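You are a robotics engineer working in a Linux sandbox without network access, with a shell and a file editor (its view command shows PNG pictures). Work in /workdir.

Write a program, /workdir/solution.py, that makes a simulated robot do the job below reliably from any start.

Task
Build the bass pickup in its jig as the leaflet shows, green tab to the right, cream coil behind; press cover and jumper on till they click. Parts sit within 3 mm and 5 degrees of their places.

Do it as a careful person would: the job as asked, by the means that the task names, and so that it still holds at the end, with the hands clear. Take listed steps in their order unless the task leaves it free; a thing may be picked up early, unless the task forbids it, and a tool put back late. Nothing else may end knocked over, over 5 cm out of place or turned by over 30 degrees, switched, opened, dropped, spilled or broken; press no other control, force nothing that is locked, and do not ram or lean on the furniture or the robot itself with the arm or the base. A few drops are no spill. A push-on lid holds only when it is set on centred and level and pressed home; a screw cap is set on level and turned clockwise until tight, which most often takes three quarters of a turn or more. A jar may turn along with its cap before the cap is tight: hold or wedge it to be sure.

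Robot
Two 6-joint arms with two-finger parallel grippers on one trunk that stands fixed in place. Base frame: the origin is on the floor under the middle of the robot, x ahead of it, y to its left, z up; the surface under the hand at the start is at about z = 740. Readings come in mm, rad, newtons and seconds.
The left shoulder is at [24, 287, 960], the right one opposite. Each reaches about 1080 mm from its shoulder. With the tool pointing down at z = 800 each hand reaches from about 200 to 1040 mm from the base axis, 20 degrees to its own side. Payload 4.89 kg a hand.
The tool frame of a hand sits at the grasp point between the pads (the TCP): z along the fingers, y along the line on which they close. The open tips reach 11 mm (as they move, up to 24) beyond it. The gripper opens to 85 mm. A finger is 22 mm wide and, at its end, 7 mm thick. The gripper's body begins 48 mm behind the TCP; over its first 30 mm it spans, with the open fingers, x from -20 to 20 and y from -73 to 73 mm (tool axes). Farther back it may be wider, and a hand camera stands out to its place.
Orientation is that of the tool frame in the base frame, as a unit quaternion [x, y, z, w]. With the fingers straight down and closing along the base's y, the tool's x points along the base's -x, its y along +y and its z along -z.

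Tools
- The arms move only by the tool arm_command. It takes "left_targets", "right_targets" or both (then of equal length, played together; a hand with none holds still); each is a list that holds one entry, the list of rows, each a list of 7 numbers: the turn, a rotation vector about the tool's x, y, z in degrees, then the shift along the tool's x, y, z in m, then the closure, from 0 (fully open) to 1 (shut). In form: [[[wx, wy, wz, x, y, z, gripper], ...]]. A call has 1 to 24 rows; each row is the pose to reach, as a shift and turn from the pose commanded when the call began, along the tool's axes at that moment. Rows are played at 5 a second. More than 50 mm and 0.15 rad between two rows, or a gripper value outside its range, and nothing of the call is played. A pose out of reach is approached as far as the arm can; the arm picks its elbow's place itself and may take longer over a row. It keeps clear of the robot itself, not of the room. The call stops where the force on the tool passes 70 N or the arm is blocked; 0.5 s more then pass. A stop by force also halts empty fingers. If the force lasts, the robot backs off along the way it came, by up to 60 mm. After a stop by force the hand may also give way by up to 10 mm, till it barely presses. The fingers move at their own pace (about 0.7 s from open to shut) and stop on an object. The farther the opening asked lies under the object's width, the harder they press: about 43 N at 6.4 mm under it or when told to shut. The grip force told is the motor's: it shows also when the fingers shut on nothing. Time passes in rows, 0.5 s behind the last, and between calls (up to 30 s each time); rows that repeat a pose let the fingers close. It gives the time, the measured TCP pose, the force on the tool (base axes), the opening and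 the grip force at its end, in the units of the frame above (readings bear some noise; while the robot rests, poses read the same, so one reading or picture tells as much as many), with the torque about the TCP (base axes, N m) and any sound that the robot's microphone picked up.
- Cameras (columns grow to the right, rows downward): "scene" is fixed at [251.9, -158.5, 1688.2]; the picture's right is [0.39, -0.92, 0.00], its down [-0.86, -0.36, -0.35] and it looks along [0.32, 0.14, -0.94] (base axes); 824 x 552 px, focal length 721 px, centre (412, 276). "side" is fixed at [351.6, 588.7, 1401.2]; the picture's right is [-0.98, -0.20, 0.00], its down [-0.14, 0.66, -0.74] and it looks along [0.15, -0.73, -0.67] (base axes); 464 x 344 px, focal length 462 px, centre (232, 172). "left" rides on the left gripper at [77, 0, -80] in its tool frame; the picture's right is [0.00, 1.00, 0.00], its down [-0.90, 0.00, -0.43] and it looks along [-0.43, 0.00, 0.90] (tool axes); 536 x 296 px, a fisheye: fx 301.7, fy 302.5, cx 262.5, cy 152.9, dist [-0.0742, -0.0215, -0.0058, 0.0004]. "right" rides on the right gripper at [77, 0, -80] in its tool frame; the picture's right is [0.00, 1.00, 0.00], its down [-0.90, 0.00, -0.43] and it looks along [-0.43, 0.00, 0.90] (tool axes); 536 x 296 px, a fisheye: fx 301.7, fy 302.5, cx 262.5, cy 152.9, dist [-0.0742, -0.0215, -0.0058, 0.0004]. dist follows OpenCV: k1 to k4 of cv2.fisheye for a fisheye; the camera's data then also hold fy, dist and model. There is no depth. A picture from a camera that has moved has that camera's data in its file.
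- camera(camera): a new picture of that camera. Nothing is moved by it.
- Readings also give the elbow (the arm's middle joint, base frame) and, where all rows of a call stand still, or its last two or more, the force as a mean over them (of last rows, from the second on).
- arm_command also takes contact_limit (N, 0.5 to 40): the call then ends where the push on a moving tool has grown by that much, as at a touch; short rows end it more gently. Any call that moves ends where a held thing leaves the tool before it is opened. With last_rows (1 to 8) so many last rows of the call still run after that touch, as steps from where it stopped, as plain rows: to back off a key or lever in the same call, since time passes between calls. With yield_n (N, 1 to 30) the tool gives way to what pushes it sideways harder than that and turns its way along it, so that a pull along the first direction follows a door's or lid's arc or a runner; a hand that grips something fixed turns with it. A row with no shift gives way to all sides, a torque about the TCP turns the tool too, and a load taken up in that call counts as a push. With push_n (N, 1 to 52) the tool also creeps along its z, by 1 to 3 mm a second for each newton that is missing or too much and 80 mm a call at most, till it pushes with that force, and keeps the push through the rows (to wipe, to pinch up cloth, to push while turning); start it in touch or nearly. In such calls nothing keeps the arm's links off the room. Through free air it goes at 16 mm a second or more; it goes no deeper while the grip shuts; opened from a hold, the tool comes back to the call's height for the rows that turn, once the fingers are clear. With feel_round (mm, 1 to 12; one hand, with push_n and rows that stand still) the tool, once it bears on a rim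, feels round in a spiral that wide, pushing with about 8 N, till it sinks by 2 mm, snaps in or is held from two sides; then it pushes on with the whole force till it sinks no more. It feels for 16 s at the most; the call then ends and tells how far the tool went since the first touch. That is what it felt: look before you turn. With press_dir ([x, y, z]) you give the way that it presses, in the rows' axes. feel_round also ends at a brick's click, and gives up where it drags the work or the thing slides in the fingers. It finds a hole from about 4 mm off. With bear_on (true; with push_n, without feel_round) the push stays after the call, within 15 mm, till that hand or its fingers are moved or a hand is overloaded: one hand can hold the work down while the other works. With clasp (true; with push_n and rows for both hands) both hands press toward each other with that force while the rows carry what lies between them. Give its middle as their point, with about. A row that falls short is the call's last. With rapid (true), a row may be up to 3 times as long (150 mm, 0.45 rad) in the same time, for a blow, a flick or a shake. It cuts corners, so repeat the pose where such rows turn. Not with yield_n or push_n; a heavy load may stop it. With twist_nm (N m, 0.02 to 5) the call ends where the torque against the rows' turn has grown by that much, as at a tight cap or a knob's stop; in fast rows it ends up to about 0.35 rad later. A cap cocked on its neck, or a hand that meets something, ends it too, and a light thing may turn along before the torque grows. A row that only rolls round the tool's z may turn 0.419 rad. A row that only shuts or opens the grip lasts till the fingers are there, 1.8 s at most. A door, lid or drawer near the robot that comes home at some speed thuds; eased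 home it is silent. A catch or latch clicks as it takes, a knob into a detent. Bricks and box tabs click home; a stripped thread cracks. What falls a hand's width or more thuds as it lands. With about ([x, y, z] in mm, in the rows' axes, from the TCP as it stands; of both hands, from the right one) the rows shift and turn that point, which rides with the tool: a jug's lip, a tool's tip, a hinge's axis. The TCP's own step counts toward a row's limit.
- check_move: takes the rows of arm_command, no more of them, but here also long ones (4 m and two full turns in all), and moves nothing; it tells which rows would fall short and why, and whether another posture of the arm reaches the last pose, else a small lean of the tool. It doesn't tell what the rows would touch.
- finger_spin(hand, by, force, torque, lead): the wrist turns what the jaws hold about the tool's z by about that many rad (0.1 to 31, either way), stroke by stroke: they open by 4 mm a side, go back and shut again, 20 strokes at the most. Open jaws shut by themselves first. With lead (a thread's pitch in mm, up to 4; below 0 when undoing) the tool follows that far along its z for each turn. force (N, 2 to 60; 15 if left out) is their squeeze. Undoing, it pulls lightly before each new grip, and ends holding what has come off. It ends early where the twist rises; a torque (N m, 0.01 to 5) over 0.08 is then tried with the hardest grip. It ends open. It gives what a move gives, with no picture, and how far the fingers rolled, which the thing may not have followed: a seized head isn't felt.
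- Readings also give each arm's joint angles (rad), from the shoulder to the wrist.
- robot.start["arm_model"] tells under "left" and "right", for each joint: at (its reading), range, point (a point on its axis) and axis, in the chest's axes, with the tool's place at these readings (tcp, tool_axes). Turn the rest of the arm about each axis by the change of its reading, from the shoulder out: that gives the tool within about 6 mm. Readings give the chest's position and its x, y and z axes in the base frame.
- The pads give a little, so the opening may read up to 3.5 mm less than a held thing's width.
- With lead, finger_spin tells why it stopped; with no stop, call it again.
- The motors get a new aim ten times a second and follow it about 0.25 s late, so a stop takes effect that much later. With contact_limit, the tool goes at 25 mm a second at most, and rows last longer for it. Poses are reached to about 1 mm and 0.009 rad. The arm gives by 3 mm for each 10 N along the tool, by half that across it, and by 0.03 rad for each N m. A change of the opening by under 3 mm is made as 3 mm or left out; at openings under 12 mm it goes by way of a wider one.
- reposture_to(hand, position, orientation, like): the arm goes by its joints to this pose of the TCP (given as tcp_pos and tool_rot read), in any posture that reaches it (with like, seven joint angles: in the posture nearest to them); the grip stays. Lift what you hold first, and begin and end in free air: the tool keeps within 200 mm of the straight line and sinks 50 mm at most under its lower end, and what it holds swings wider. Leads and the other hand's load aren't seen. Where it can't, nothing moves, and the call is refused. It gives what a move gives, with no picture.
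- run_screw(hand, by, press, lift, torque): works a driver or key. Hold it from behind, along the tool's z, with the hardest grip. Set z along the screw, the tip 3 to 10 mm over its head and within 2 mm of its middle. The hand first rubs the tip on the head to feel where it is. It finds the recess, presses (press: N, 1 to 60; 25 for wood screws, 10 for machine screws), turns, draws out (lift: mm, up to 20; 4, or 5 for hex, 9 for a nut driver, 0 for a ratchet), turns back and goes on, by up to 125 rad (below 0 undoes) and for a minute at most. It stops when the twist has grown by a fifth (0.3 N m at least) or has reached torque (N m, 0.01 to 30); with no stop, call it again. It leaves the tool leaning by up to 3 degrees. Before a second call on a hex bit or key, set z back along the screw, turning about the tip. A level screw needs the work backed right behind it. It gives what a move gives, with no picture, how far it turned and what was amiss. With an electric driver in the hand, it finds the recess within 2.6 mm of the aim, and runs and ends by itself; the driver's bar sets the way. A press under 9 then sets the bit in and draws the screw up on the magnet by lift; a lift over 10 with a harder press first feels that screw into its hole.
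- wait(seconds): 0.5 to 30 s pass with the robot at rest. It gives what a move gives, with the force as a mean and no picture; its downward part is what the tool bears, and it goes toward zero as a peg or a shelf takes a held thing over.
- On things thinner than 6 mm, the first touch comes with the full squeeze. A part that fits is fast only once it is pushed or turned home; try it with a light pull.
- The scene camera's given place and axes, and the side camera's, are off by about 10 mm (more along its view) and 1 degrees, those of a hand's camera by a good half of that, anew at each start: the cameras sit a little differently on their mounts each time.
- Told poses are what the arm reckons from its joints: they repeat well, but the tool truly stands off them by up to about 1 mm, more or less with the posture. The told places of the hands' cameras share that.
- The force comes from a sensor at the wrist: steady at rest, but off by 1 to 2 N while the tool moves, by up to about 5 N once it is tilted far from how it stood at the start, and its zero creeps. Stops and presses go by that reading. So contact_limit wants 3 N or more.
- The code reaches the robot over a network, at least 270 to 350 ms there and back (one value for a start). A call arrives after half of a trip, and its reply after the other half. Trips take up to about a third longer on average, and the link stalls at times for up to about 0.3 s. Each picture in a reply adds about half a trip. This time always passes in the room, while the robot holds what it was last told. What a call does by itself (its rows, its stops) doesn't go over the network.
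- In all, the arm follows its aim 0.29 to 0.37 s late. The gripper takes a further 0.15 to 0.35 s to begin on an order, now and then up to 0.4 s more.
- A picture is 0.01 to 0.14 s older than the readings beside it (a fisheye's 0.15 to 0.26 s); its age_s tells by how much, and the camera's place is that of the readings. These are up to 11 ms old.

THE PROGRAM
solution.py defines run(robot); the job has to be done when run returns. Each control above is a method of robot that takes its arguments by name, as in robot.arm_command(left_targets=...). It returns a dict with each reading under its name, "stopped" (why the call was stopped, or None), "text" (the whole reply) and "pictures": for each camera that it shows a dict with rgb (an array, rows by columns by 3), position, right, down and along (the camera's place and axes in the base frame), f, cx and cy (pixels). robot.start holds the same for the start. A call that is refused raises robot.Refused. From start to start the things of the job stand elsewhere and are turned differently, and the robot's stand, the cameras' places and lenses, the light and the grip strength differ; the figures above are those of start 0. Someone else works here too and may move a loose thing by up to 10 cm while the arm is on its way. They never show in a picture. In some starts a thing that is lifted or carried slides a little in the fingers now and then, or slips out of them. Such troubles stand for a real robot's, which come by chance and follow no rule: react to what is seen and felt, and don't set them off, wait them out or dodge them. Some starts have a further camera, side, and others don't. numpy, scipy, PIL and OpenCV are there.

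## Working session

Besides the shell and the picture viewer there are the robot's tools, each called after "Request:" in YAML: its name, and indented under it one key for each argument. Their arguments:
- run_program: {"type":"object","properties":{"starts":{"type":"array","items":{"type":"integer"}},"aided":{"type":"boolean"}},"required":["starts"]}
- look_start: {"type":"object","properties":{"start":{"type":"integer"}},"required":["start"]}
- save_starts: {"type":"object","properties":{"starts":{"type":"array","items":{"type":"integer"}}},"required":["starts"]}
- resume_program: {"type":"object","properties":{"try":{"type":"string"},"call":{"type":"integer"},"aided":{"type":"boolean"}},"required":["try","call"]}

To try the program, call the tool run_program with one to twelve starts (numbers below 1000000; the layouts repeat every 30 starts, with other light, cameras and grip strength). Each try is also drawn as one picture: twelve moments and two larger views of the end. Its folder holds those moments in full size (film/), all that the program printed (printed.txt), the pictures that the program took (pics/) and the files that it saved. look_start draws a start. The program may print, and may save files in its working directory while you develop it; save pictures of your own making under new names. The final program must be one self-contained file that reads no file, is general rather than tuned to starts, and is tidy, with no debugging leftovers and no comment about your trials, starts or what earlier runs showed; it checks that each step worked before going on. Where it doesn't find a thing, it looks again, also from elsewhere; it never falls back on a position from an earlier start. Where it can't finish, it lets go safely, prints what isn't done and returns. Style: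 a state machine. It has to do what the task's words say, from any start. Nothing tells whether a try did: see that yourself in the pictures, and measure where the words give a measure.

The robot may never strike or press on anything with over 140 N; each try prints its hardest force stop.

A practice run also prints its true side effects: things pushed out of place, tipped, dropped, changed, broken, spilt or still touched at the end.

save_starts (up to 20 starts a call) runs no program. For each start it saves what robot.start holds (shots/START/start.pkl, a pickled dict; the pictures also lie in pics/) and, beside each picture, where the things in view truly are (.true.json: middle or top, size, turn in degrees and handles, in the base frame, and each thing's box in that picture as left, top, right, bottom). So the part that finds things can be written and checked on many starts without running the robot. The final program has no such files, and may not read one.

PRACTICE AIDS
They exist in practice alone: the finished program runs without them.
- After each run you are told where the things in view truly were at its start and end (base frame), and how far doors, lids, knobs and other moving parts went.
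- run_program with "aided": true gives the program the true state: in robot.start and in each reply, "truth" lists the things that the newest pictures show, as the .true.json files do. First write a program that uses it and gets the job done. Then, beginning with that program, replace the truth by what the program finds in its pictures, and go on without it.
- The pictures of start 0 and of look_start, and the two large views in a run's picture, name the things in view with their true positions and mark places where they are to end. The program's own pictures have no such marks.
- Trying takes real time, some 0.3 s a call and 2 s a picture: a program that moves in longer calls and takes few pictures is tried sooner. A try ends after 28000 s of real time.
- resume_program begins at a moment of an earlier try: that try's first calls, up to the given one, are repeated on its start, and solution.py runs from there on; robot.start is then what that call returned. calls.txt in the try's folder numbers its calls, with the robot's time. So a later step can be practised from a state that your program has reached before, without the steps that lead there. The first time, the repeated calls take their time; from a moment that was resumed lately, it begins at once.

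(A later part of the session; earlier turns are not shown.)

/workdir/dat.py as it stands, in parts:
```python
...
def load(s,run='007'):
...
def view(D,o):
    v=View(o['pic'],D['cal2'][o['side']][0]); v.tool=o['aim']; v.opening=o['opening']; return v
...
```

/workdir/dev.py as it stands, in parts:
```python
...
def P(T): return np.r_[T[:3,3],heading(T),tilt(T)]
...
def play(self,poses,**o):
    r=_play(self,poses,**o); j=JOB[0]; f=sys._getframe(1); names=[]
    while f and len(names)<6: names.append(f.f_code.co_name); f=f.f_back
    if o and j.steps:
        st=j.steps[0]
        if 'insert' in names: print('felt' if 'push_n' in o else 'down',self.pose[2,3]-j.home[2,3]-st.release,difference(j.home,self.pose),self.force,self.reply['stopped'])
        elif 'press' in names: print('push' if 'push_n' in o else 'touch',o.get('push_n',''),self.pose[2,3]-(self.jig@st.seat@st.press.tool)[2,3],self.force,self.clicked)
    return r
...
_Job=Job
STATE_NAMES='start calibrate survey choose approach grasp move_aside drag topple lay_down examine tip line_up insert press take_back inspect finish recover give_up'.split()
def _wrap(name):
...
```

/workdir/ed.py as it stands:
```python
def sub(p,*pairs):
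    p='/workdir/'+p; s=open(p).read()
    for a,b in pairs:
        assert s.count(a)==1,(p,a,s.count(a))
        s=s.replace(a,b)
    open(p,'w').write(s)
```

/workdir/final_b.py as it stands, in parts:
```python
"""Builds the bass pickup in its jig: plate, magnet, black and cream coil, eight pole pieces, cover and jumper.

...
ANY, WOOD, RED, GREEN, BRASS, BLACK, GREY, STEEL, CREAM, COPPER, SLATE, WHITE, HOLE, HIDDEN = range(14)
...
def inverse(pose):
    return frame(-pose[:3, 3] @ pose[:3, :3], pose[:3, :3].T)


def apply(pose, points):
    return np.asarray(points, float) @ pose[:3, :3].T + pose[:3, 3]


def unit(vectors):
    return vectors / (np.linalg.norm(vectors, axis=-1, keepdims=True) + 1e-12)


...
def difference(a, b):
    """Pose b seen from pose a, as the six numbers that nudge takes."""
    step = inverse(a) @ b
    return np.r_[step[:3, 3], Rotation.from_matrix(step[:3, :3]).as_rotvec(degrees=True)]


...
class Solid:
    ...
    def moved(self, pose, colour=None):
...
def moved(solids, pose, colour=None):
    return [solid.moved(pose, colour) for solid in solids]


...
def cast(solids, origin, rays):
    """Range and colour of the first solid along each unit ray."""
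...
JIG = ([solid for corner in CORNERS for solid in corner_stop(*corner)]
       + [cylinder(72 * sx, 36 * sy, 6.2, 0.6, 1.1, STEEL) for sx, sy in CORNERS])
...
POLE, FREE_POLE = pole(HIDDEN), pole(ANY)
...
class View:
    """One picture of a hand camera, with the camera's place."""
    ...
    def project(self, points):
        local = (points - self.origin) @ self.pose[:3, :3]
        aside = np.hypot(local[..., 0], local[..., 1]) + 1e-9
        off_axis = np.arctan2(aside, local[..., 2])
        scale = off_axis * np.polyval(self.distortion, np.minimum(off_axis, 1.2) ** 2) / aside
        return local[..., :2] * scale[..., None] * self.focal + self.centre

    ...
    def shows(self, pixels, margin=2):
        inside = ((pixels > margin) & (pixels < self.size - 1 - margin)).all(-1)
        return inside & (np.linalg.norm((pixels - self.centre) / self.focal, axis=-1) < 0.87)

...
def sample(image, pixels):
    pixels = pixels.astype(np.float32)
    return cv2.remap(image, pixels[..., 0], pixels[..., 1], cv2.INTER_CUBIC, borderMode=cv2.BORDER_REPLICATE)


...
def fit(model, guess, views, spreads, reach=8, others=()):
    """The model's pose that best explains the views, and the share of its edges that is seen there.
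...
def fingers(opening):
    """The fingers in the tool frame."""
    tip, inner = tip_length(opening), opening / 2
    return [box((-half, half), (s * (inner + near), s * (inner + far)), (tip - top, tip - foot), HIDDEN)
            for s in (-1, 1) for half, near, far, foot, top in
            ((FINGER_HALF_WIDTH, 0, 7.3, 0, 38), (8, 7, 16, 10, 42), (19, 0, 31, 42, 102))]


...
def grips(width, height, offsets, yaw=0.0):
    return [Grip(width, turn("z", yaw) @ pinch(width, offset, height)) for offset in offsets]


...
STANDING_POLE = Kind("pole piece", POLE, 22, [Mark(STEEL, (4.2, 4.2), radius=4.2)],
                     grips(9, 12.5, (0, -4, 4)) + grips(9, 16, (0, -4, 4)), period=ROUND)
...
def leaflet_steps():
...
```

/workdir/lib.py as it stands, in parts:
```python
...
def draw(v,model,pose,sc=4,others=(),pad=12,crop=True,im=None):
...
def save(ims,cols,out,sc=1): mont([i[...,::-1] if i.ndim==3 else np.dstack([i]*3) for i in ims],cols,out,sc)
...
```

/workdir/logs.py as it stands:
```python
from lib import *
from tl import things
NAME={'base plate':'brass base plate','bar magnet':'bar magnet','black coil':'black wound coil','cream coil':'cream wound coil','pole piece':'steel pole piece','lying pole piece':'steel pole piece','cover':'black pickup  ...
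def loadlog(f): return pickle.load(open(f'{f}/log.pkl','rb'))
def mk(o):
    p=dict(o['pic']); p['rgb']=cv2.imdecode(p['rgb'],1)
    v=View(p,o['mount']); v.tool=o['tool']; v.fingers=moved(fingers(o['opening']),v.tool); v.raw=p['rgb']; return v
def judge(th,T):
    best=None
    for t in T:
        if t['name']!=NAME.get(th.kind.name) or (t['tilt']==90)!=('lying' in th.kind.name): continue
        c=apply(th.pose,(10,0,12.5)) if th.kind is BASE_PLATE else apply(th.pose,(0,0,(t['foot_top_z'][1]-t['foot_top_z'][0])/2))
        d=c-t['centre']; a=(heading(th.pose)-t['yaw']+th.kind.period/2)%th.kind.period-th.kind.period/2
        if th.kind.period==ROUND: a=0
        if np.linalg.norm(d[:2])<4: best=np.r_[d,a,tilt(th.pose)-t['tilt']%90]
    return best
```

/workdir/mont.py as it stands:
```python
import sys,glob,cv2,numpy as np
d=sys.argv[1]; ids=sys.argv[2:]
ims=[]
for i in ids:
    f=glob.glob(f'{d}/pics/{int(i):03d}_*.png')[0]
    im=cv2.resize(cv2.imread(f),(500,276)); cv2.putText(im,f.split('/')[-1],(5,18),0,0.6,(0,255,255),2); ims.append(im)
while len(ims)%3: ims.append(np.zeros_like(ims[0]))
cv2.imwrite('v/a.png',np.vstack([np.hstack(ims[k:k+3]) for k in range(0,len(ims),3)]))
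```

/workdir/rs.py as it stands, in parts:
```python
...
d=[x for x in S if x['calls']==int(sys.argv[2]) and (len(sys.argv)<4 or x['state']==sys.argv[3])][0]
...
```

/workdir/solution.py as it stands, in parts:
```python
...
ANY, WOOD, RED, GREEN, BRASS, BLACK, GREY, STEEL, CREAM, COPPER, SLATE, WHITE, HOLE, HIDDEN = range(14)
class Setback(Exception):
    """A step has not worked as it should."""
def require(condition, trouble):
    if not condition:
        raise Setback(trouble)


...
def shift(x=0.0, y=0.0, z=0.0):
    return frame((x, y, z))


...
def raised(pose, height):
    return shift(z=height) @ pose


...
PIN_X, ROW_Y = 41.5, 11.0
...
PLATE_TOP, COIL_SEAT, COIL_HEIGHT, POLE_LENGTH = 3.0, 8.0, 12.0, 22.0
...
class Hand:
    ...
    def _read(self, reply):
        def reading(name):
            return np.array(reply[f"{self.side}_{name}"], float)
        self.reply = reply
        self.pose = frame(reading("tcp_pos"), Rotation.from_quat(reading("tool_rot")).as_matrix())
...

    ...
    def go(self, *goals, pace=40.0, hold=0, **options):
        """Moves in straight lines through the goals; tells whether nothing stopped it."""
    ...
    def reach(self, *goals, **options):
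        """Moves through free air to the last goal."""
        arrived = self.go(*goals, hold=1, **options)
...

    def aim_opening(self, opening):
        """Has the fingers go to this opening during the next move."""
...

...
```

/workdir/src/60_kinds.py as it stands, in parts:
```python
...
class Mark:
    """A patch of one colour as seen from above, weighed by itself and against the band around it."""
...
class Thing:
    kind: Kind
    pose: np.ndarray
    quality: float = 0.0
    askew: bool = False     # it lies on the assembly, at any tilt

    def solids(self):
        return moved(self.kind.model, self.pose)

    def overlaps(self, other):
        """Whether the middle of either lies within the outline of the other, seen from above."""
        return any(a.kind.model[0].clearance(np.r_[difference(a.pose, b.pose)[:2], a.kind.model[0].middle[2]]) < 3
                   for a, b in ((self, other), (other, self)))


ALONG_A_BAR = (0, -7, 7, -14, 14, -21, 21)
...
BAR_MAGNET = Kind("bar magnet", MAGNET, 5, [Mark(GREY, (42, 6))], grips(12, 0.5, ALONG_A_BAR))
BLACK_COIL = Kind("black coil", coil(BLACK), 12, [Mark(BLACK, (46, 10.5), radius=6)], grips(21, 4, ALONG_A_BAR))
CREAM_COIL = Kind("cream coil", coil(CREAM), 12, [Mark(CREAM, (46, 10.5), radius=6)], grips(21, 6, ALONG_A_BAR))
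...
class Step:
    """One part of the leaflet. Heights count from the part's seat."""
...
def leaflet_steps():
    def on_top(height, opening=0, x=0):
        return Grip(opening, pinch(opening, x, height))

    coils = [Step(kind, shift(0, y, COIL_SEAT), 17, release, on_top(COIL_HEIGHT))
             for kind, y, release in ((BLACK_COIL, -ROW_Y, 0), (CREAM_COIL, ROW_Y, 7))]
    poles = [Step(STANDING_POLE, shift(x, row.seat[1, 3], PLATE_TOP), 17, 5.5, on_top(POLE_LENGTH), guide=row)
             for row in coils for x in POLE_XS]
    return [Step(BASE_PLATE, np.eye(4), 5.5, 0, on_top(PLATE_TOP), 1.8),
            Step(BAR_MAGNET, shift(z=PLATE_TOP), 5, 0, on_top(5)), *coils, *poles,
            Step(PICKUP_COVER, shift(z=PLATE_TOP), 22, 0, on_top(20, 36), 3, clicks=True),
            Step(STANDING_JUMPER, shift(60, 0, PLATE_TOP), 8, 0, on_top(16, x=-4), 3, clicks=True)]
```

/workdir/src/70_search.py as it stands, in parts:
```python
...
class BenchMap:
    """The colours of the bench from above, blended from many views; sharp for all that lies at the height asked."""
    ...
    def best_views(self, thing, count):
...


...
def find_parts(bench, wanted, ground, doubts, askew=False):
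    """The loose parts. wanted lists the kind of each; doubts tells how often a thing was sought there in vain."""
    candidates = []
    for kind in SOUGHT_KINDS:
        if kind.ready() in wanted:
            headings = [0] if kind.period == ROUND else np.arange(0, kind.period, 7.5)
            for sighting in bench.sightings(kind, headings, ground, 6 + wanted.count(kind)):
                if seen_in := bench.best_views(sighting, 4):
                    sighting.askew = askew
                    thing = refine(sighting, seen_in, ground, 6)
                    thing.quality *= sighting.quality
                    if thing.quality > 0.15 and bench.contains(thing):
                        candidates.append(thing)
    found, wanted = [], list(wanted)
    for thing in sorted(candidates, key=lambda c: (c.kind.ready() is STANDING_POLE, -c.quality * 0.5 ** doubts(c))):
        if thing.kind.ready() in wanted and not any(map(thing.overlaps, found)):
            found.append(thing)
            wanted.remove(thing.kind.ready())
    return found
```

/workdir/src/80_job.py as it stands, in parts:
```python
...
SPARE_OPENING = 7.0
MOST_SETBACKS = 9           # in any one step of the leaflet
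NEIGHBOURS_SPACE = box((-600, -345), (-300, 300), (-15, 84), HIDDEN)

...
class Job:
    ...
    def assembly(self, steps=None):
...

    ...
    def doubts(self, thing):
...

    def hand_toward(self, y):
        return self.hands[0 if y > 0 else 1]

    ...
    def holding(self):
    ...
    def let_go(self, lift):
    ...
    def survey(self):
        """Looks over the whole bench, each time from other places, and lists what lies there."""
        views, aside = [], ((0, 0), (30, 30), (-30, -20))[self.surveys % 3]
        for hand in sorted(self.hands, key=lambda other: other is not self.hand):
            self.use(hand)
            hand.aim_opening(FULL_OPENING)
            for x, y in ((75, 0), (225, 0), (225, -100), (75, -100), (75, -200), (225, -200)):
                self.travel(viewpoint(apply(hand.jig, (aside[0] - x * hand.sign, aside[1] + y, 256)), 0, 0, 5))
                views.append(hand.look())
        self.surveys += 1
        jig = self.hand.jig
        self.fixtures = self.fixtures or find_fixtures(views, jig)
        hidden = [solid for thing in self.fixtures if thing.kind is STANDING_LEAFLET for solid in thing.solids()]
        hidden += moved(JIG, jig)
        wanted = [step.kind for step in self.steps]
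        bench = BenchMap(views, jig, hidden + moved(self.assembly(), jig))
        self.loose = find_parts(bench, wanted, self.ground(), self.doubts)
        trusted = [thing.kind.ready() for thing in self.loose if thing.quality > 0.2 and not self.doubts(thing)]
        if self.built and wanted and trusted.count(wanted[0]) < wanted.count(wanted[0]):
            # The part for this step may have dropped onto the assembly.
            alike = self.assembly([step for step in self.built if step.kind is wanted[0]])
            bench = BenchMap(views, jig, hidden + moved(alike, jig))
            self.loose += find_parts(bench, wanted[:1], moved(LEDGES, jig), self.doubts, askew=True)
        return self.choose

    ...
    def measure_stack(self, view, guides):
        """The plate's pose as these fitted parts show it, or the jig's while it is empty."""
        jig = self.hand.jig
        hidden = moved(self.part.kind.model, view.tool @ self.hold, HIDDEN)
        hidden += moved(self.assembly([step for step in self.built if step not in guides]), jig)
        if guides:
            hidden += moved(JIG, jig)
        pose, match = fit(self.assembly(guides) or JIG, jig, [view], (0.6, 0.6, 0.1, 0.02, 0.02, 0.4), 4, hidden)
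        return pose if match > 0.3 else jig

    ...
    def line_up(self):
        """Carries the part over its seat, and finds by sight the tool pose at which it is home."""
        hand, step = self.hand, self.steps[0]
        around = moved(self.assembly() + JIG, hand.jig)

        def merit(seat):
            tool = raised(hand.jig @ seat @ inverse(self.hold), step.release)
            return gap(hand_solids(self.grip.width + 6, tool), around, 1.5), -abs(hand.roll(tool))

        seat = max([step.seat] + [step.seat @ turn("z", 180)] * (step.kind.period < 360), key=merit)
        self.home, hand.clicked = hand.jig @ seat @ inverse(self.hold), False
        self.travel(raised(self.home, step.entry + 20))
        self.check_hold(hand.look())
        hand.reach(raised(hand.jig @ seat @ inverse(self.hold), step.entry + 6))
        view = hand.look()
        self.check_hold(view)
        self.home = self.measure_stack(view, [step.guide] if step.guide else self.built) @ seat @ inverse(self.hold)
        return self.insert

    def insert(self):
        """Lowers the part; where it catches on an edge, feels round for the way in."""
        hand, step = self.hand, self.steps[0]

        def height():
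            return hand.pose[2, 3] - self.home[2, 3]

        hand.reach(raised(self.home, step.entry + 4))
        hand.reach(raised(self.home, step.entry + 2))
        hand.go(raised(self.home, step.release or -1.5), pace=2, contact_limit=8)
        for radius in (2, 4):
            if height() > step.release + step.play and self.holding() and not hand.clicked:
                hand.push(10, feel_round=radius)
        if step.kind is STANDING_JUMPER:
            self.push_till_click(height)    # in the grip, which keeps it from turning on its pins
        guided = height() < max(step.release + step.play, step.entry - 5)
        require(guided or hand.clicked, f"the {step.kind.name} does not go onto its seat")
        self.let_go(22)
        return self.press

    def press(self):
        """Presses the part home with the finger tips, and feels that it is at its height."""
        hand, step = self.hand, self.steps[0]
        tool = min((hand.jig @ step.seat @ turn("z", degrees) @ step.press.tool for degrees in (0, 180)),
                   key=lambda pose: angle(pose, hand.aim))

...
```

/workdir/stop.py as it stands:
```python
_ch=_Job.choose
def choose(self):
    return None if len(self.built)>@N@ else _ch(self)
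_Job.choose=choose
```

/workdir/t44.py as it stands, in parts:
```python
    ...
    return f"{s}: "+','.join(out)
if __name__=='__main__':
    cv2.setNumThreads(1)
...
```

```bash
cd /workdir && cp final_b.py solution.py; grep -h -A1 "^-- insert pole" runs/0[234]*/dev.txt | grep "^down [1-9]" | sed 's/  */ /g' | cut -c1-100; cat lib.py | head -20
cat > t51.py <<'E'
# pole aim error against truth, several ways of measuring the stack
from logs import *
import glob,multiprocessing as mp
def one(run):
    L=loadlog(run); out=[]; steps=leaflet_steps()
    for k,o in enumerate(L):
        if o['tags'][0]!='line_up' or o['kind']!='pole piece' or L[k-1]['tags'][0]!='line_up' or not o['truth']: continue
        step=steps[o['built']]; built=steps[:o['built']]; jig=o['jig']
        v=mk(o); v0=mk(L[k-1]); hold=o['hold']
        guess=v.tool@hold
        pose,hm=fit(POLE,guess,[v],(2,0.4,0.2,0.3,0.2,0.01),8)
        if hm>=0.55: hold=inverse(v.tool)@pose
        pole=v.tool@hold
        tp=[t for t in o['truth'] if t['name']=='steel pole piece' and np.linalg.norm(np.subtract(t['centre'],apply(pole,(0,0,11))))<6]
        tc=[t for t in o['truth'] if t['name']==NAME[step.guide.kind.name]]
        if not tp or not tc: continue
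        yaw=(tc[0]['yaw']+180)%180-180
        hole=np.array(tc[0]['centre'][:2])+step.seat[0,3]*np.array([np.cos(np.radians(yaw)),np.sin(np.radians(yaw))])
        true=hole-tp[0]['centre'][:2]
        A=lambda ss:[s for st in ss for s in moved(st.kind.model,st.seat)]
        def meas(guides,start,views,sp,reach=4):
            hidden=[s for w in views[-1:] for s in moved(POLE,w.tool@hold,HIDDEN)]+moved(A([s for s in built if s not in guides]),jig)+moved(JIG,jig)
            p,m=fit(A(guides),start,views,(sp[0],sp[0],0.1,0.02,0.02,sp[1]),reach,hidden)
            return (p if m>0.3 else start),m
        R={}
        R['jig']=jig,1
        R['old']=meas([step.guide],jig,[v],(0.6,0.4))
        R['old2v']=meas([step.guide],jig,[v0,v],(0.6,0.4))
        R['loose2v']=meas([step.guide],jig,[v0,v],(1.0,0.6))
        R['all']=meas(built[:4],jig,[v],(0.6,0.4))
        R['all2v']=meas(built[:4],jig,[v0,v],(0.7,0.5))
        R['all+g']=meas([step.guide],R['all2v'][0],[v0,v],(0.3,0.3),3)
        R['coils2v']=meas(built[2:4],jig,[v0,v],(0.7,0.5))
        e={n:np.r_[(((p@step.seat)[:2,3]-pole[:2,3])-true)@v.tool[:2,:2],m] for n,(p,m) in R.items()}
        out.append(dict(run=run,k=k,built=o['built'],hm=hm,e=e))
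    return out
if __name__=='__main__':
    runs=[f[:-8] for f in sorted(glob.glob('runs/0[234]*/log.pkl')) if f[5:8] in('029','033','040','043')]
    with mp.Pool() as p: O=sum(p.map(one,runs),[])
    pickle.dump(O,open('t51.pkl','wb'))
    for name,sel in (('black',lambda o:o['built']<8),('cream',lambda o:o['built']>=8)):
        S=[o for o in O if sel(o)]; print(name,len(S))
        for n in S[0]['e']:
            E=np.array([o['e'][n] for o in S]); print(f'  {n:8s} mean',E[:,:2].mean(0).round(2),'sd',E[:,:2].std(0).round(2),'>1.5:',(np.linalg.norm(E[:,:2],axis=1)>1.5).sum(),'match',np.percentile(E[:,2],[0,5,50]).round(2))
E
nproc; time python t51.py
```

```text
down 11.60 [ 0.92 0.44 -17.1 0.16 -0.17 0.01] [0.1 0.4 0.6] stopped in row 5 (right hand): the force
down 10.25 [ 0.07 -0. -15.75 0.07 -0.23 0. ] [-0.1 0.3 -0.5] stopped in row 6 (right hand): the forc
down 10.07 [ 0.45 -0.37 -15.56 -0.33 -0.33 -0.29] [-0.7 -0.5 0.1] stopped in row 5 (right hand): the
down 11.21 [ 0.14 -0.73 -16.71 -0.1 -0.15 0.07] [-0.1 -0.6 0.8] stopped in row 5 (right hand): the f
down 11.29 [ 0.29 -0.49 -16.79 -0.07 0.28 -0.17] [0.3 0.3 0.4] stopped in row 5 (right hand): the fo
down 10.01 [ -0.37 0.12 -15.51 0.13 -0.34 -0.05] [-0.1 0.2 -0.6] stopped in row 5 (left hand): the f
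down 11.01 [ 0.68 0.07 -16.51 0.01 0.17 0.13] [ 0.5 -0.1 -0.1] stopped in row 5 (left hand): the for
down 10.26 [ -0.03 -0.33 -15.76 0.33 -0.16 -0.31] [-0.2 0. 0.1] stopped in row 5 (right hand): the f
down 10.16 [ -0.06 0.1 -15.66 0.24 -0.09 -0.15] [ 0.2 0.8 -0.1] stopped in row 5 (right hand): the f
down 10.18 [ -0.18 -0.13 -15.68 0. 0.02 0.05] [ 0.7 -0.1 -0.5] stopped in row 5 (left hand): the for
down 12.50 [ -0.09 0.3 -18. -0.08 0.07 -0.09] [0.2 0.2 2.1] stopped in row 5 (left hand): the force 
down 10.85 [ -0.17 0.15 -16.35 -0.08 0.24 0.09] [-0.2 -0.2 0.2] stopped in row 5 (right hand): the f
down 11.18 [ -0.36 -0.53 -16.68 0.13 0.01 -0.16] [ 0.2 -1. 0.9] stopped in row 5 (left hand): the fo
down 11.52 [ 0.32 0.07 -17.02 -0.17 -0.02 0.07] [0.4 0. 0.9] stopped in row 5 (right hand): the forc
down 10.58 [ 0.36 0.37 -16.08 -0.09 0.26 0.09] [-0.2 0.2 0.7] stopped in row 5 (right hand): the for
down 10.81 [ 0.42 -0.1 -16.31 0.37 0.02 0.27] [-0.6 0.6 0.5] stopped in row 5 (right hand): the forc
down 10.07 [ 0.02 -0.32 -15.57 0.16 0.16 0.04] [ 0.7 -1. -0.1] stopped in row 6 (right hand): the fo
down 11.20 [ 0.26 -0.53 -16.7 0.16 -0.33 -0.15] [ 0.3 -0.3 -0.2] stopped in row 5 (right hand): the 
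down 11.37 [ 0.31 0.05 -16.87 0.19 0.08 -0.19] [ 0.6 -0.8 1.5] stopped in row 5 (right hand): the fo
down 10.68 [ 0.19 -0.22 -16.18 -0.11 -0.01 -0.1 ] [-0.6 0.4 1.4] stopped in row 6 (right hand): the 
import glob,pickle,sys,time,json
for _f in sorted(glob.glob('/workdir/src/*.py')): exec(compile(open(_f).read(),_f,'exec'))
np.set_printoptions(suppress=True,precision=2,linewidth=170)
from mont import mont
COL={ANY:(0,0,0),WOOD:(120,90,60),RED:(255,0,0),GREEN:(0,255,0),BRASS:(255,220,0),BLACK:(20,20,20),GREY:(0,0,0),STEEL:(0,255,255),CREAM:(255,200,220),COPPER:(255,110,0),SLATE:(60,60,255),WHITE:(255,255,255),HOLE:(0,0,0),HIDDEN:(0,0,0)}
def classim(v): return (v.colours@np.array([COL[k] for k in range(HIDDEN+1)],np.float32)).astype(np.uint8)
def draw(v,model,pose,sc=4,others=(),pad=12,crop=True,im=None):
    e=Edges(v,model,pose,3,others)
    base=(255*(np.clip(v.rgb,0,255)/255)**0.75).astype(np.uint8)
    if im is None: im=cv2.resize(base,None,fx=sc,fy=sc,interpolation=cv2.INTER_CUBIC)
    m=(e.strengths*np.exp(-(e.offsets/1.5)**2)).max(1) if len(e.points) else []
    for p,w in zip(e.pixels,m):
        q=((p+0.5)*sc-0.5).round().astype(int); im[q[1]:q[1]+2,q[0]:q[0]+2]=(0,255,0) if w>0.4 else (255,0,255)
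    if crop:
        px=v.project(np.vstack([s.points for s in moved(model,pose)]))
        a=np.clip(px.min(0)-pad,0,v.size-20).astype(int)*sc; b=np.clip(px.max(0)+pad,20,v.size).astype(int)*sc
        im=im[a[1]:b[1],a[0]:b[0]]
    return im
def save(ims,cols,out,sc=1): mont([i[...,::-1] if i.ndim==3 else np.dstack([i]*3) for i in ims],cols,out,sc)
def P(T): return np.r_[T[:3,3],heading(T),tilt(T)]
2Traceback (most recent call last):
  File "/workdir/t51.py", line 2, in <module>
    from logs import *
  File "/workdir/logs.py", line 1, in <module>
    from lib import *
  File "/workdir/lib.py", line 4, in <module>
    from mont import mont
  File "/workdir/mont.py", line 2, in <module>
    d=sys.argv[1]; ids=sys.argv[2:]
      ~~~~~~~~^^^
IndexError: list index out of range

real	0m0.592s
user	0m0.641s
sys	0m0.089s
```

```bash
cd /workdir && mv mont.py pm.py && cat > mont.py <<'E'
import cv2,numpy as np
def mont(ims,cols,out,sc=1):
    ims=[cv2.resize(np.ascontiguousarray(i),None,fx=sc,fy=sc) if sc!=1 else i for i in ims]
    h=max(i.shape[0] for i in ims); w=max(i.shape[1] for i in ims); rows=-(-len(ims)//cols)
    M=np.zeros((rows*h,cols*w,3),np.uint8)
    for k,i in enumerate(ims): M[k//cols*h:k//cols*h+i.shape[0],k%cols*w:k%cols*w+i.shape[1]]=i
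    if M.shape[1]>1500: M=cv2.resize(M,None,fx=1500/M.shape[1],fy=1500/M.shape[1],interpolation=cv2.INTER_AREA)
    cv2.imwrite(out,M)
E
time OMP_NUM_THREADS=1 python t51.py
```

```text
black 145
  jig      mean [0.18 0.08] sd [0.78 0.75] >1.5: 24 match [1. 1. 1.]
  old      mean [ 0.04 -0.  ] sd [0.57 0.49] >1.5: 1 match [0.46 0.53 0.7 ]
  old2v    mean [-0.02 -0.01] sd [0.58 0.51] >1.5: 2 match [0.5  0.53 0.69]
  loose2v  mean [-0.02 -0.01] sd [0.58 0.51] >1.5: 2 match [0.5  0.53 0.69]
  all      mean [ 0.1 -0. ] sd [0.63 0.56] >1.5: 8 match [0.61 0.66 0.76]
  all2v    mean [ 0.1  -0.01] sd [0.63 0.57] >1.5: 5 match [0.62 0.68 0.76]
  all+g    mean [ 0.08 -0.01] sd [0.58 0.51] >1.5: 2 match [0.49 0.53 0.7 ]
  coils2v  mean [ 0.01 -0.04] sd [0.64 0.6 ] >1.5: 4 match [0.59 0.66 0.75]
cream 144
  jig      mean [0.49 0.01] sd [0.75 0.65] >1.5: 22 match [1. 1. 1.]
  old      mean [ 0.08 -0.13] sd [0.59 0.48] >1.5: 2 match [0.54 0.57 0.68]
  old2v    mean [ 0.09 -0.11] sd [0.6  0.49] >1.5: 2 match [0.52 0.57 0.67]
  loose2v  mean [ 0.08 -0.11] sd [0.61 0.49] >1.5: 3 match [0.52 0.57 0.67]
  all      mean [ 0.18 -0.12] sd [0.6  0.51] >1.5: 3 match [0.47 0.5  0.59]
  all2v    mean [ 0.2  -0.12] sd [0.59 0.52] >1.5: 5 match [0.46 0.48 0.6 ]
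  all+g    mean [ 0.13 -0.11] sd [0.59 0.5 ] >1.5: 4 match [0.52 0.57 0.68]
  coils2v  mean [ 0.11 -0.13] sd [0.59 0.51] >1.5: 4 match [0.34 0.42 0.56]
real	2m15.229s
user	3m59.806s
sys	0m1.376s
```

```bash
cd /workdir && cat > t52.py <<'E'
from logs import *
O=pickle.load(open('t51.pkl','rb'))
for lo,hi in((0,.55),(.55,.7),(.7,.85),(.85,1.1)):
    E=np.array([o['e']['old'] for o in O if lo<=o['hm']<hi]); print(lo,hi,len(E),E.mean(0),E.std(0),np.abs(E[:,0]).max())
L=loadlog('runs/043_start1028'); o=L[45]; ims=[]
hold=inverse(STANDING_POLE.grips[0].tool); steps=leaflet_steps(); jig=o['jig']
A=lambda ss:[s for st in ss for s in moved(st.kind.model,st.seat)]
cam=inverse(o['tool'])@mk(o).told
for n in (190,193):
    p=json.load(open(f'runs/042_start1028/pics/{n}_right.json')); p['rgb']=cv2.imread(f'runs/042_start1028/pics/{n}_right.png')[...,::-1].copy()
    v=View(p,o['mount']); v.tool=v.told@inverse(cam); v.fingers=moved(fingers(9.6),v.tool)
    g=v.tool@hold; pose,m=fit(POLE,g,[v],(2,0.4,0.2,0.3,0.2,0.01),8)
    print(n,'tool',P(v.tool),'hold',difference(g,pose),m,P(pose))
    if m>=.55: hold=inverse(v.tool)@pose
    hid=moved(POLE,v.tool@hold,HIDDEN)+moved(A([steps[0],steps[1],steps[3]]),jig)+moved(JIG,jig)
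    st,m=fit(A([steps[2]]),jig,[v],(.6,.6,.1,.02,.02,.4),4,hid); print('stack',difference(jig,st),m,'hole',P(st@steps[4].seat),'jig',P(jig))
    im=draw(v,POLE,pose,sc=6,crop=False); im=draw(v,A([steps[2]]),st,sc=6,others=hid,crop=False,im=im)
    ims.append(im[650:1750,1200:1950])
save(ims,2,'v/a.png')
E
python t52.py
```

```text
0 0.55 98 [-0.05 -0.01  0.69] [0.67 0.54 0.08] 2.82545065192983
0.55 0.7 30 [ 0.04 -0.02  0.67] [0.52 0.38 0.06] 1.0683389808949204
0.7 0.85 43 [-0.06 -0.22  0.68] [0.46 0.51 0.08] 1.338998327072557
0.85 1.1 118 [ 0.19 -0.07  0.7 ] [0.52 0.46 0.1 ] 1.3799701906031188
190 tool [574.34  87.38 830.31  89.98 179.71] hold [ 0.83 -0.    0.01  0.    0.   -0.  ] 0.2575644420357499 [574.52  86.59 793.72 -90.02   0.29]
stack [-0.    0.17  0.   -0.   -0.   -0.6 ] 0.7221074781424656 hole [574.15  88.25 756.72 -90.57   0.01] jig [584.69  59.64 753.72 -89.97   0.01]
193 tool [574.45  87.17 816.02  89.99 179.81] hold [ 0.73  0.01  0.01 -0.    0.   -0.  ] 0.18003029800968104 [574.35  86.38 779.42 -90.01   0.19]
stack [ 0.39  0.4   0.06 -0.   -0.   -0.48] 0.7870769478183163 hole [574.32  87.83 756.78 -90.46   0.01] jig [584.69  59.64 753.72 -89.97   0.01]
```

View /workdir/v/a.png

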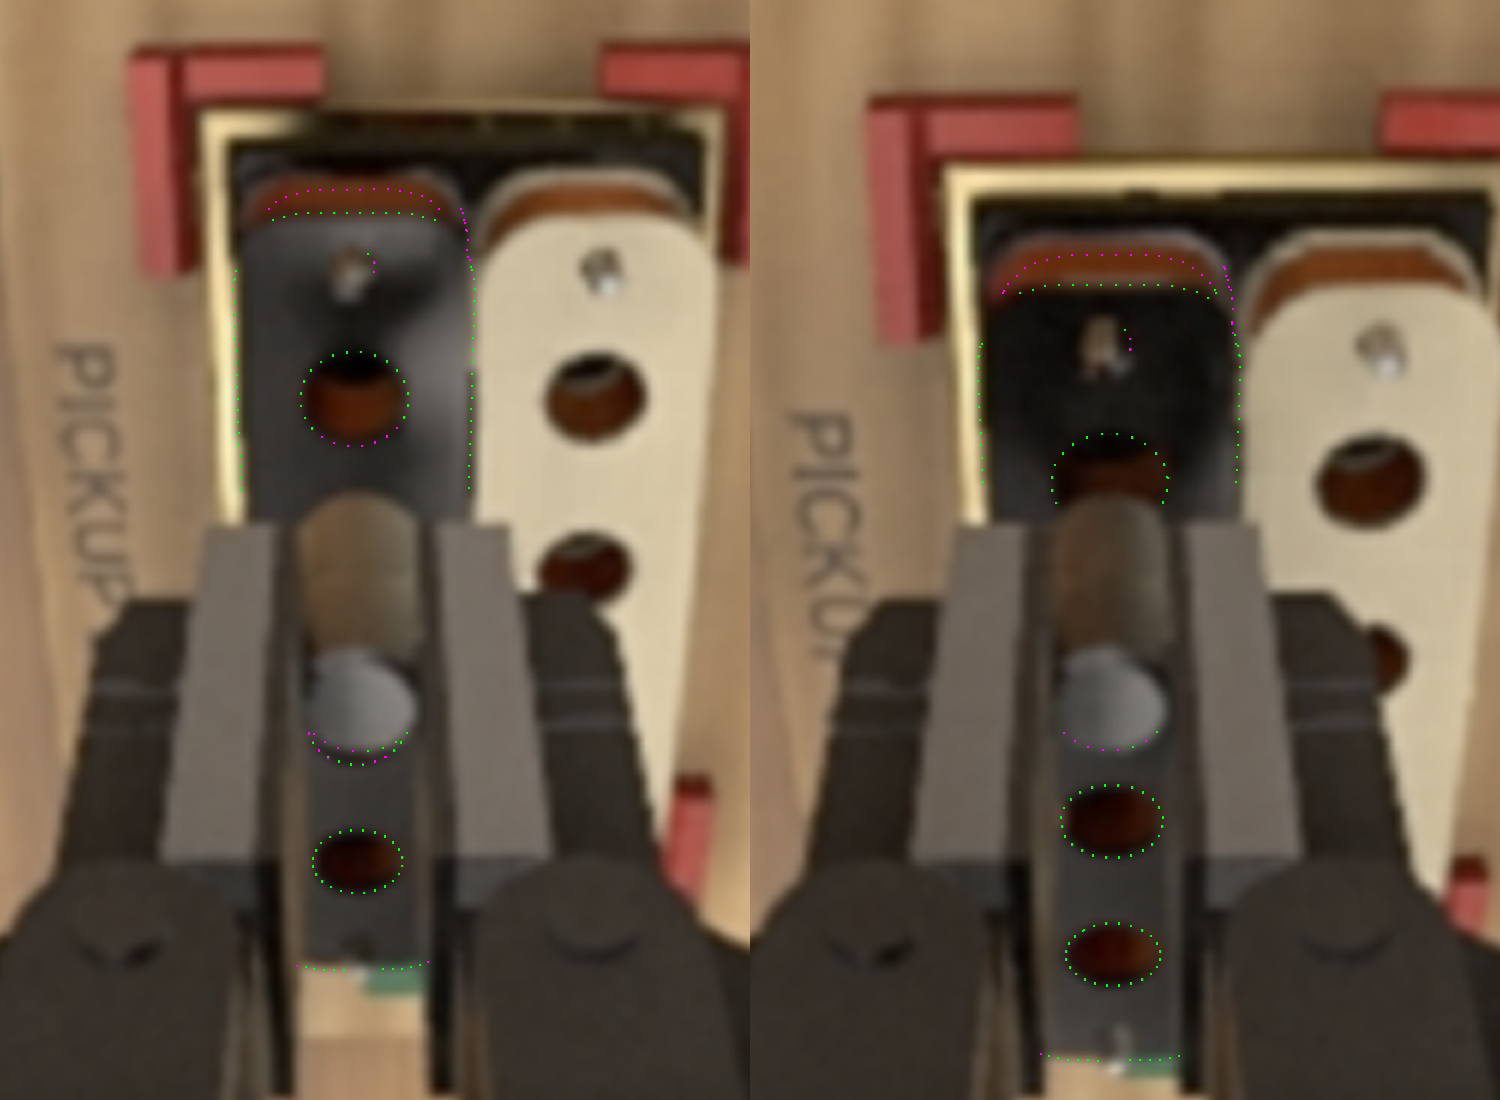

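```bash
cd /workdir && cat > t53.py <<'E'
from logs import *
L=loadlog('runs/043_start1028'); steps=leaflet_steps()
A=lambda ss:[s for st in ss for s in moved(st.kind.model,st.seat)]
hold=inverse(STANDING_POLE.grips[0].tool)
for ns,built in (((254,257),4),((277,279),5),((299,301),6),((320,322),7)):
  for n in ns:
    o=[x for x in L if x['side']=='left' and x['tags'][0]=='line_up'][-1]; jig=o['jig']; cam=inverse(o['tool'])@mk(o).told
    p=json.load(open(f'runs/042_start1028/pics/{n}_left.json')); p['rgb']=cv2.imread(f'runs/042_start1028/pics/{n}_left.png')[...,::-1].copy()
    v=View(p,o['mount']); v.tool=v.told@inverse(cam); v.fingers=moved(fingers(9.6),v.tool)
    hid=moved(POLE,v.tool@hold,HIDDEN)+moved(A([s for s in steps[:built] if s is not steps[2]]),jig)+moved(JIG,jig)
    st,m=fit(A([steps[2]]),jig,[v],(.6,.6,.1,.02,.02,.4),4,hid); print(n,difference(jig,st),round(m,2))
E
python t53.py
cat > t54.py <<'E'
# colour-free hold measurement for the pole
from logs import *
import multiprocessing as mp
def outline_score(view,pose,offsets):
    a=np.radians(np.arange(-50,51,10)); ring=np.c_[np.cos(a),np.sin(a),0*a]
    cam=inverse(pose)@np.r_[view.origin,1]; s=np.sign(cam[0])
    arcs=[(-s,4.3,22),(s,4.3,22),(s,4.4,0.2)]
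    out=[]
    for sign,r,z in arcs:
        n=ring*(sign,1,1)
        pts=[n*(r+d)+(0,0,z) for d in(-0.5,0.5)]
        c=[np.log(sample(view.rgb,view.project(apply(pose,p[None]+offsets[:,None,None]*(1,0,0))))+12) for p in pts]
        out.append(np.linalg.norm(c[0]-c[1],axis=-1).mean(1))
    return np.array(out)
def one(run):
    L=loadlog(run); out=[]
    for k,o in enumerate(L):
        if o['tags'][0]!='line_up' or o['kind']!='pole piece' or not o['truth']: continue
        first=L[k-1]['tags'][0]!='line_up'
        if first: hold0=o['hold']
        v=mk(o); guess=v.tool@hold0
        pose,hm=fit(POLE,guess,[v],(2,0.4,0.2,0.3,0.2,0.01),8)
        tp=[t for t in o['truth'] if t['name']=='steel pole piece' and np.linalg.norm(np.subtract(t['centre'],apply(guess,(0,0,11))))<8]
        if not tp: continue
        offs=np.arange(-4,4.01,0.1)
        out.append(dict(run=run,k=k,first=first,built=o['built'],hm=hm,fit=difference(guess,pose)[0],S=outline_score(v,guess,offs),true=apply(inverse(guess),tp[0]['centre']),tilt=tp[0]['tilt']))
    return out
if __name__=='__main__':
    runs=[f[:-8] for f in sorted(glob.glob('runs/0[234]*/log.pkl')) if f[5:8] in('029','033','040','043')]
    with mp.Pool() as p: O=sum(p.map(one,runs),[])
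    pickle.dump(O,open('t54.pkl','wb'))
E
OMP_NUM_THREADS=1 python t54.py; cat > t55.py <<'E'
import pickle,numpy as np
np.set_printoptions(suppress=True,precision=2,linewidth=170)
O=pickle.load(open('t54.pkl','rb')); offs=np.arange(-4,4.01,0.1)
T=np.array([o['true'][0] for o in O]); hm=np.array([o['hm'] for o in O]); F=np.array([o['fit'] for o in O]); S=np.array([o['S'] for o in O]); g=hm>0.8
print(len(O),'tilts',sorted(o['tilt'] for o in O)[-12:])
def rep(n,e): print(f'{n:14s} vs truth: low',(e-T)[hm<.55].mean().round(2),(e-T)[hm<.55].std().round(2),'high',(e-T)[hm>=.55].mean().round(2),(e-T)[hm>=.55].std().round(2),'>1.5:',(np.abs(e-T)>1.5).sum(),' vs good fit',np.median((e-F)[g]).round(2),(e-F)[g].std().round(2))
rep('none',0*T); rep('fit',F); rep('now',np.where(hm>=.55,F,0))
for k in range(3): rep(f'arc{k}',offs[S[:,k].argmax(1)])
rep('sum01',offs[S[:,:2].sum(1).argmax(1)]); rep('sum',offs[S.sum(1).argmax(1)]); rep('sqrt',offs[np.sqrt(S).sum(1).argmax(1)]); rep('log',offs[np.log(S+.05).sum(1).argmax(1)])
E
python t55.py
```

```text
254 [ 0.32  0.08  0.01 -0.   -0.   -0.39] 0.21
257 [ 0.94 -0.05  0.02 -0.   -0.   -0.08] 0.22
277 [-0.29  0.58  0.   -0.    0.   -0.49] 0.3
279 [ 0.27  0.08 -0.01 -0.    0.   -0.26] 0.29
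299 [ 0.16  0.5   0.   -0.    0.   -0.09] 0.34
301 [ 0.04  0.1  -0.   -0.   -0.   -0.21] 0.33
320 [-0.06  0.42 -0.   -0.    0.    0.31] 0.37
322 [ 0.07  0.2  -0.01 -0.   -0.    0.24] 0.37
581 tilts [179, 179, 179, 180, 180, 180, 180, 180, 180, 180, 180, 180]
none           vs truth: low 0.15 0.62 high 0.31 0.64 >1.5: 15  vs good fit -0.16 0.45
fit            vs truth: low 0.53 0.66 high 0.52 0.62 >1.5: 36  vs good fit 0.0 0.0
now            vs truth: low 0.15 0.62 high 0.52 0.62 >1.5: 24  vs good fit 0.0 0.0
arc0           vs truth: low 0.91 1.33 high 0.71 1.17 >1.5: 96  vs good fit -0.07 0.91
arc1           vs truth: low 0.64 0.64 high 0.75 0.58 >1.5: 51  vs good fit 0.28 0.21
arc2           vs truth: low -0.86 1.87 high -0.91 1.87 >1.5: 273  vs good fit -1.56 1.84
sum01          vs truth: low 0.61 0.59 high 0.7 0.57 >1.5: 41  vs good fit 0.21 0.17
sum            vs truth: low 0.54 0.6 high 0.63 0.62 >1.5: 39  vs good fit 0.17 0.34
sqrt           vs truth: low 0.53 0.59 high 0.63 0.57 >1.5: 36  vs good fit 0.17 0.2
log            vs truth: low 0.53 0.59 high 0.62 0.57 >1.5: 34  vs good fit 0.15 0.19
```

```bash
cd /workdir && cat >> t55.py <<'E'
C=offs[np.log(S+.05).sum(1).argmax(1)]-0.15
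for lo,hi in((0,.1),(.1,.2),(.2,.35),(.35,.55),(.55,1.1)):
    m=(hm>=lo)&(hm<hi); print(lo,hi,m.sum(),'fit-free',(F-C)[m].mean().round(2),(F-C)[m].std().round(2),np.abs(F-C)[m].max().round(2),' none-free',(-C)[m].mean().round(2),C[m].std().round(2),np.abs(C)[m].max().round(2))
E
python t55.py | tail -5
cat > t56.py <<'E'
# is a coil seen on its seat in survey views?
from logs import *
import multiprocessing as mp
def seen(views,jig,built,step):
    A=lambda ss:[s for st in ss for s in moved(st.kind.model,st.seat)]
    mid=apply(jig,(0,0,20))
    sc=[-unit(mid-v.origin)[2]*v.shows(v.project(mid),30)*np.isinf(cast(v.fingers,v.origin,unit(mid-v.origin)[None])[0][0]) for v in views]
    vs=[views[k] for k in np.argsort(sc)[::-1][:4]]
    others=moved(A([s for s in built if s is not step])+JIG,jig)
    return fit(step.kind.model,jig@step.seat,vs,(.6,.6,.1,.02,.02,.4),3,others)[1]
def one(run):
    L=loadlog(run); out=[]; steps=leaflet_steps(); k=0
    while k<len(L):
        if L[k]['tags'][0]=='survey' and k+12<=len(L) and all(o['tags'][0]=='survey' for o in L[k:k+12]):
            b=L[k]['built']
            if 2<=b<12:
                vs=[mk(o) for o in L[k:k+12]]
                for c in (2,3): out.append((c,b>c,b,round(seen(vs,L[k+11]['jig'],steps[:b],steps[c]),2),run,k))
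            k+=12
        else: k+=1
    return out
if __name__=='__main__':
    runs=[f[:-8] for f in sorted(glob.glob('runs/0[1234]*/log.pkl')) if int(f[5:8])>=18]
    with mp.Pool() as p: O=sum(p.map(one,runs),[])
    for c in(2,3):
        for pres in(True,False): print(c,pres,sorted(float(o[3]) for o in O if o[0]==c and o[1]==pres))
    L=loadlog('runs/043_start1028'); steps=leaflet_steps(); M={o['side']:o for o in L}
    for ns,b in(((220,222,224,226,229,231,234,236,238,240,242,245),4),((344,346,348,350,352,355,357,359,361,363,366),8)):
        vs=[]
        for n in ns:
            f=glob.glob(f'runs/042_start1028/pics/{n}_*.json')[0]; o=M['left' if 'left' in f else 'right']; cam=inverse(o['tool'])@mk(o).told
            p=json.load(open(f)); p['rgb']=cv2.imread(f[:-4]+'png')[...,::-1].copy()
            v=View(p,o['mount']); v.tool=v.told@inverse(cam); v.fingers=moved(fingers(85),v.tool); vs.append(v)
        print('1028',b,[seen(vs,o['jig'],steps[:b],steps[c]) for c in(2,3)])
E
OMP_NUM_THREADS=1 python t56.py
```

```text
0 0.1 25 fit-free 0.04 0.49 1.13  none-free -0.18 0.33 0.75
0.1 0.2 55 fit-free 0.11 0.39 1.38  none-free -0.31 0.3 0.95
0.2 0.35 43 fit-free 0.24 0.45 1.77  none-free -0.2 0.36 0.85
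0.35 0.55 44 fit-free 0.18 0.23 0.86  none-free -0.16 0.35 0.95
0.55 1.1 414 fit-free 0.05 0.36 3.72  none-free -0.16 0.43 1.65
2 True [0.56, 0.57, 0.57, 0.58, 0.59, 0.59, 0.6, 0.6, 0.61, 0.62, 0.62, 0.63, 0.64, 0.65, 0.66, 0.66, 0.66, 0.66, 0.67, 0.67, 0.68, 0.69, 0.69, 0.7, 0.72, 0.72, 0.72, 0.73, 0.74, 0.77]
2 False [0.09, 0.09, 0.11, 0.11, 0.11, 0.12, 0.13, 0.14, 0.15, 0.15, 0.15, 0.16, 0.16, 0.16, 0.16, 0.17, 0.17, 0.18, 0.19]
3 True [0.72, 0.73, 0.73, 0.74, 0.74, 0.74, 0.76, 0.77, 0.77, 0.77, 0.79, 0.79, 0.79, 0.8, 0.81, 0.81, 0.83, 0.84, 0.84, 0.84, 0.85, 0.88]
3 False [0.03, 0.04, 0.04, 0.05, 0.05, 0.05, 0.05, 0.05, 0.05, 0.05, 0.05, 0.05, 0.05, 0.06, 0.06, 0.06, 0.06, 0.06, 0.06, 0.07, 0.07, 0.07, 0.07, 0.07, 0.08, 0.08, 0.1]
1028 4 [np.float64(0.2116798769281252), np.float64(0.8491243233340763)]
1028 8 [np.float64(0.24051411086915614), np.float64(0.8737447002020327)]
```

```bash
cd /workdir && cp -r src src_bak_042 && python - <<'E'
from ed import sub
sub('src/60_kinds.py',
('''[Mark(BLACK, (46, 10.5), radius=6)], grips(21, 4, ALONG_A_BAR))''','''[Mark(BLACK, (46, 10.5), radius=6)], grips(21, 6, ALONG_A_BAR))'''),
('''    coils = [Step(kind, shift(0, y, COIL_SEAT), 17, release, on_top(COIL_HEIGHT))
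             for kind, y, release in ((BLACK_COIL, -ROW_Y, 0), (CREAM_COIL, ROW_Y, 7))]
''','''    coils = [Step(kind, shift(0, y, COIL_SEAT), 17, 7, on_top(COIL_HEIGHT))
             for kind, y in ((BLACK_COIL, -ROW_Y), (CREAM_COIL, ROW_Y))]
'''))
sub('src/70_search.py',
('''                    sighting.askew = askew
''','''                    sighting.askew = askew or doubts(sighting) > 1
'''))
sub('src/60_kinds.py',
('''    askew: bool = False     # it lies on the assembly, at any tilt''','''    askew: bool = False     # it may lie on other parts, at any tilt'''))
sub('src/80_job.py',
('''NEIGHBOURS_SPACE = ''','''# Where a pole piece is tried, around the place at which its hole is seen; the nearest come first.
PROBES = sorted(itertools.product(1.2 * np.arange(-3, 4), (-1.2, 0, 1.2)), key=lambda way: np.hypot(*way))
NEIGHBOURS_SPACE = '''),
('''    def hand_toward(self, y):''','''    def is_seated(self, step, views):
        """Whether views of the bench show a fitted part on its seat."""
        jig = self.hand.jig
        seat, others = jig @ step.seat, self.assembly([other for other in self.built if other is not step]) + JIG
        views = BenchMap(views, jig).best_views(Thing(step.kind, seat), 4)
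        return fit(step.kind.model, seat, views, SEAT_SPREADS, 3, moved(others, jig))[1] > 0.35

    def hand_toward(self, y):'''),
('''MOST_SETBACKS = 9 ''','''SEAT_SPREADS = (0.6, 0.6, 0.1, 0.02, 0.02, 0.4)
MOST_SETBACKS = 9 '''),
('''[view], (0.6, 0.6, 0.1, 0.02, 0.02, 0.4), 4, hidden)''','''[view], SEAT_SPREADS, 4, hidden)'''),
('''        self.surveys += 1
        jig = self.hand.jig
''','''        self.surveys += 1
        if self.steps and (guide := self.steps[0].guide) and not self.is_seated(guide, views):
            self.built.remove(guide)
            self.steps.insert(0, guide)
        jig = self.hand.jig
'''),
('''        return self.insert

''','''        hand.reach(raised(self.home, step.entry + 4))
        return self.probe if step.guide else self.insert

    def probe(self):
        """Lowers a pole piece; where it meets its coil, lifts it and tries beside. Sliding would tilt and wedge it."""
        hand, step, seen = self.hand, self.steps[0], self.home
        for way in PROBES:
            require(self.holding(), f"the {step.kind.name} slipped out")
            self.home = seen @ shift(*way)
            hand.reach(raised(self.home, step.entry + 2))
            hand.go(raised(self.home, step.release), pace=1.5, contact_limit=5)
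            if hand.pose[2, 3] - self.home[2, 3] < step.entry - 3:
                self.let_go(22)
                return self.press
            hand.reach(raised(hand.aim, 3))
        raise Setback(f"the {step.kind.name} does not go into its hole")

'''),
('''        hand.reach(raised(self.home, step.entry + 4))
        hand.reach(raised(self.home, step.entry + 2))
        hand.go(raised(self.home, step.release or''','''        hand.reach(raised(self.home, step.entry + 2))
        hand.go(raised(self.home, step.release or'''))
sub('dev.py',("line_up insert press","line_up probe insert press"),("if 'insert' in names:","if 'insert' in names or 'probe' in names:"))
E
cat > refit.py <<'E'
_restore=restore
def restore(robot,d):
    j=_restore(robot,d)
    for h in j.hands:
        h._read(robot.start); h.aim=h.pose; h.aim_opening(h.opening)
    j.hold=j.home=j.part=None; j.built,j.steps=(j.built+j.steps)[:@B@],(j.built+j.steps)[@B@:]; j.hand=j.hands[@H@]
    _Job.insert0=_Job.insert; d['state']='survey'
    return j
E
python rs.py runs/043_start1028 158 insert && sed 's/@B@/4/g; s/@H@/1/' refit.py >> solution.py && sed 's/@N@/5/' stop.py >> solution.py
```

```text
insert 158
```

Request:
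resume_program:
  try: "042_start1028"
  call: 183
  aided: true

```text
start 1028: the program ran to its end; ended at 716 s after 133 calls; force stops 0; side effects: none; picture: runs/048_start1028/film.png
truly, at the start (base frame, mm): brass base plate middle [478.0, 143.0, 759.0], turned -179.0 degrees; bar magnet middle [504.0, 249.0, 753.0], turned -85.0 degrees; cream wound coil middle [635.0, -81.0, 746.0], turned 120.0 degrees; black wound coil middle [535.0, -124.0, 746.0], turned -79.0 degrees; steel pole piece middle [659.0, 114.0, 751.0], turned 89.0 degrees; steel pole piece middle [482.0, -52.0, 751.0], turned -171.0 degrees; steel pole piece middle [481.0, 62.0, 751.0], turned 113.0 degrees; steel pole piece middle [431.0, 296.0, 751.0], turned -106.0 degrees; steel pole piece middle [446.0, 202.0, 751.0], turned 103.0 degrees; steel pole piece middle [515.0, 95.0, 751.0], turned 42.0 degrees; steel pole piece middle [515.0, -34.0, 751.0], turned -131.0 degrees; steel pole piece middle [450.0, -136.0, 751.0], turned 64.0 degrees; black pickup cover middle [643.0, 246.0, 750.0], turned -93.0 degrees; red jumper middle [545.0, -53.0, 746.0], turned 92.0 degrees; black paste jar middle [561.0, 423.0, 761.0], turned -90.0 degrees; blue wax stick middle [507.0, 417.0, 771.0], turned -90.0 degrees
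truly, at the end (base frame, mm): brass base plate middle [585.0, 50.0, 766.0], turned -90.0 degrees; bar magnet middle [585.0, 60.0, 759.0], turned -90.0 degrees; cream wound coil middle [596.0, 59.0, 768.0], turned 90.0 degrees; black wound coil middle [574.0, 59.0, 768.0], turned -90.0 degrees; steel pole piece middle [659.0, 114.0, 751.0], turned 89.0 degrees; steel pole piece middle [574.0, 88.0, 768.0], turned 145.0 degrees; steel pole piece middle [481.0, 62.0, 751.0], turned 113.0 degrees; steel pole piece middle [431.0, 296.0, 751.0], turned -106.0 degrees; steel pole piece middle [446.0, 202.0, 751.0], turned 103.0 degrees; steel pole piece middle [515.0, 95.0, 751.0], turned 42.0 degrees; steel pole piece middle [515.0, -34.0, 751.0], turned -131.0 degrees; steel pole piece middle [574.0, 68.0, 768.0], turned 30.0 degrees; black pickup cover middle [643.0, 246.0, 750.0], turned -93.0 degrees; red jumper middle [545.0, -53.0, 746.0], turned 92.0 degrees; pickup leaflet middle [782.0, 85.0, 873.0], turned -90.0 degrees; white polish bottle middle [449.0, 423.0, 788.0], turned -90.0 degrees
Detour the black coil can't be gripped as it is to be fitted
Setback: the black coil is not at its place
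```

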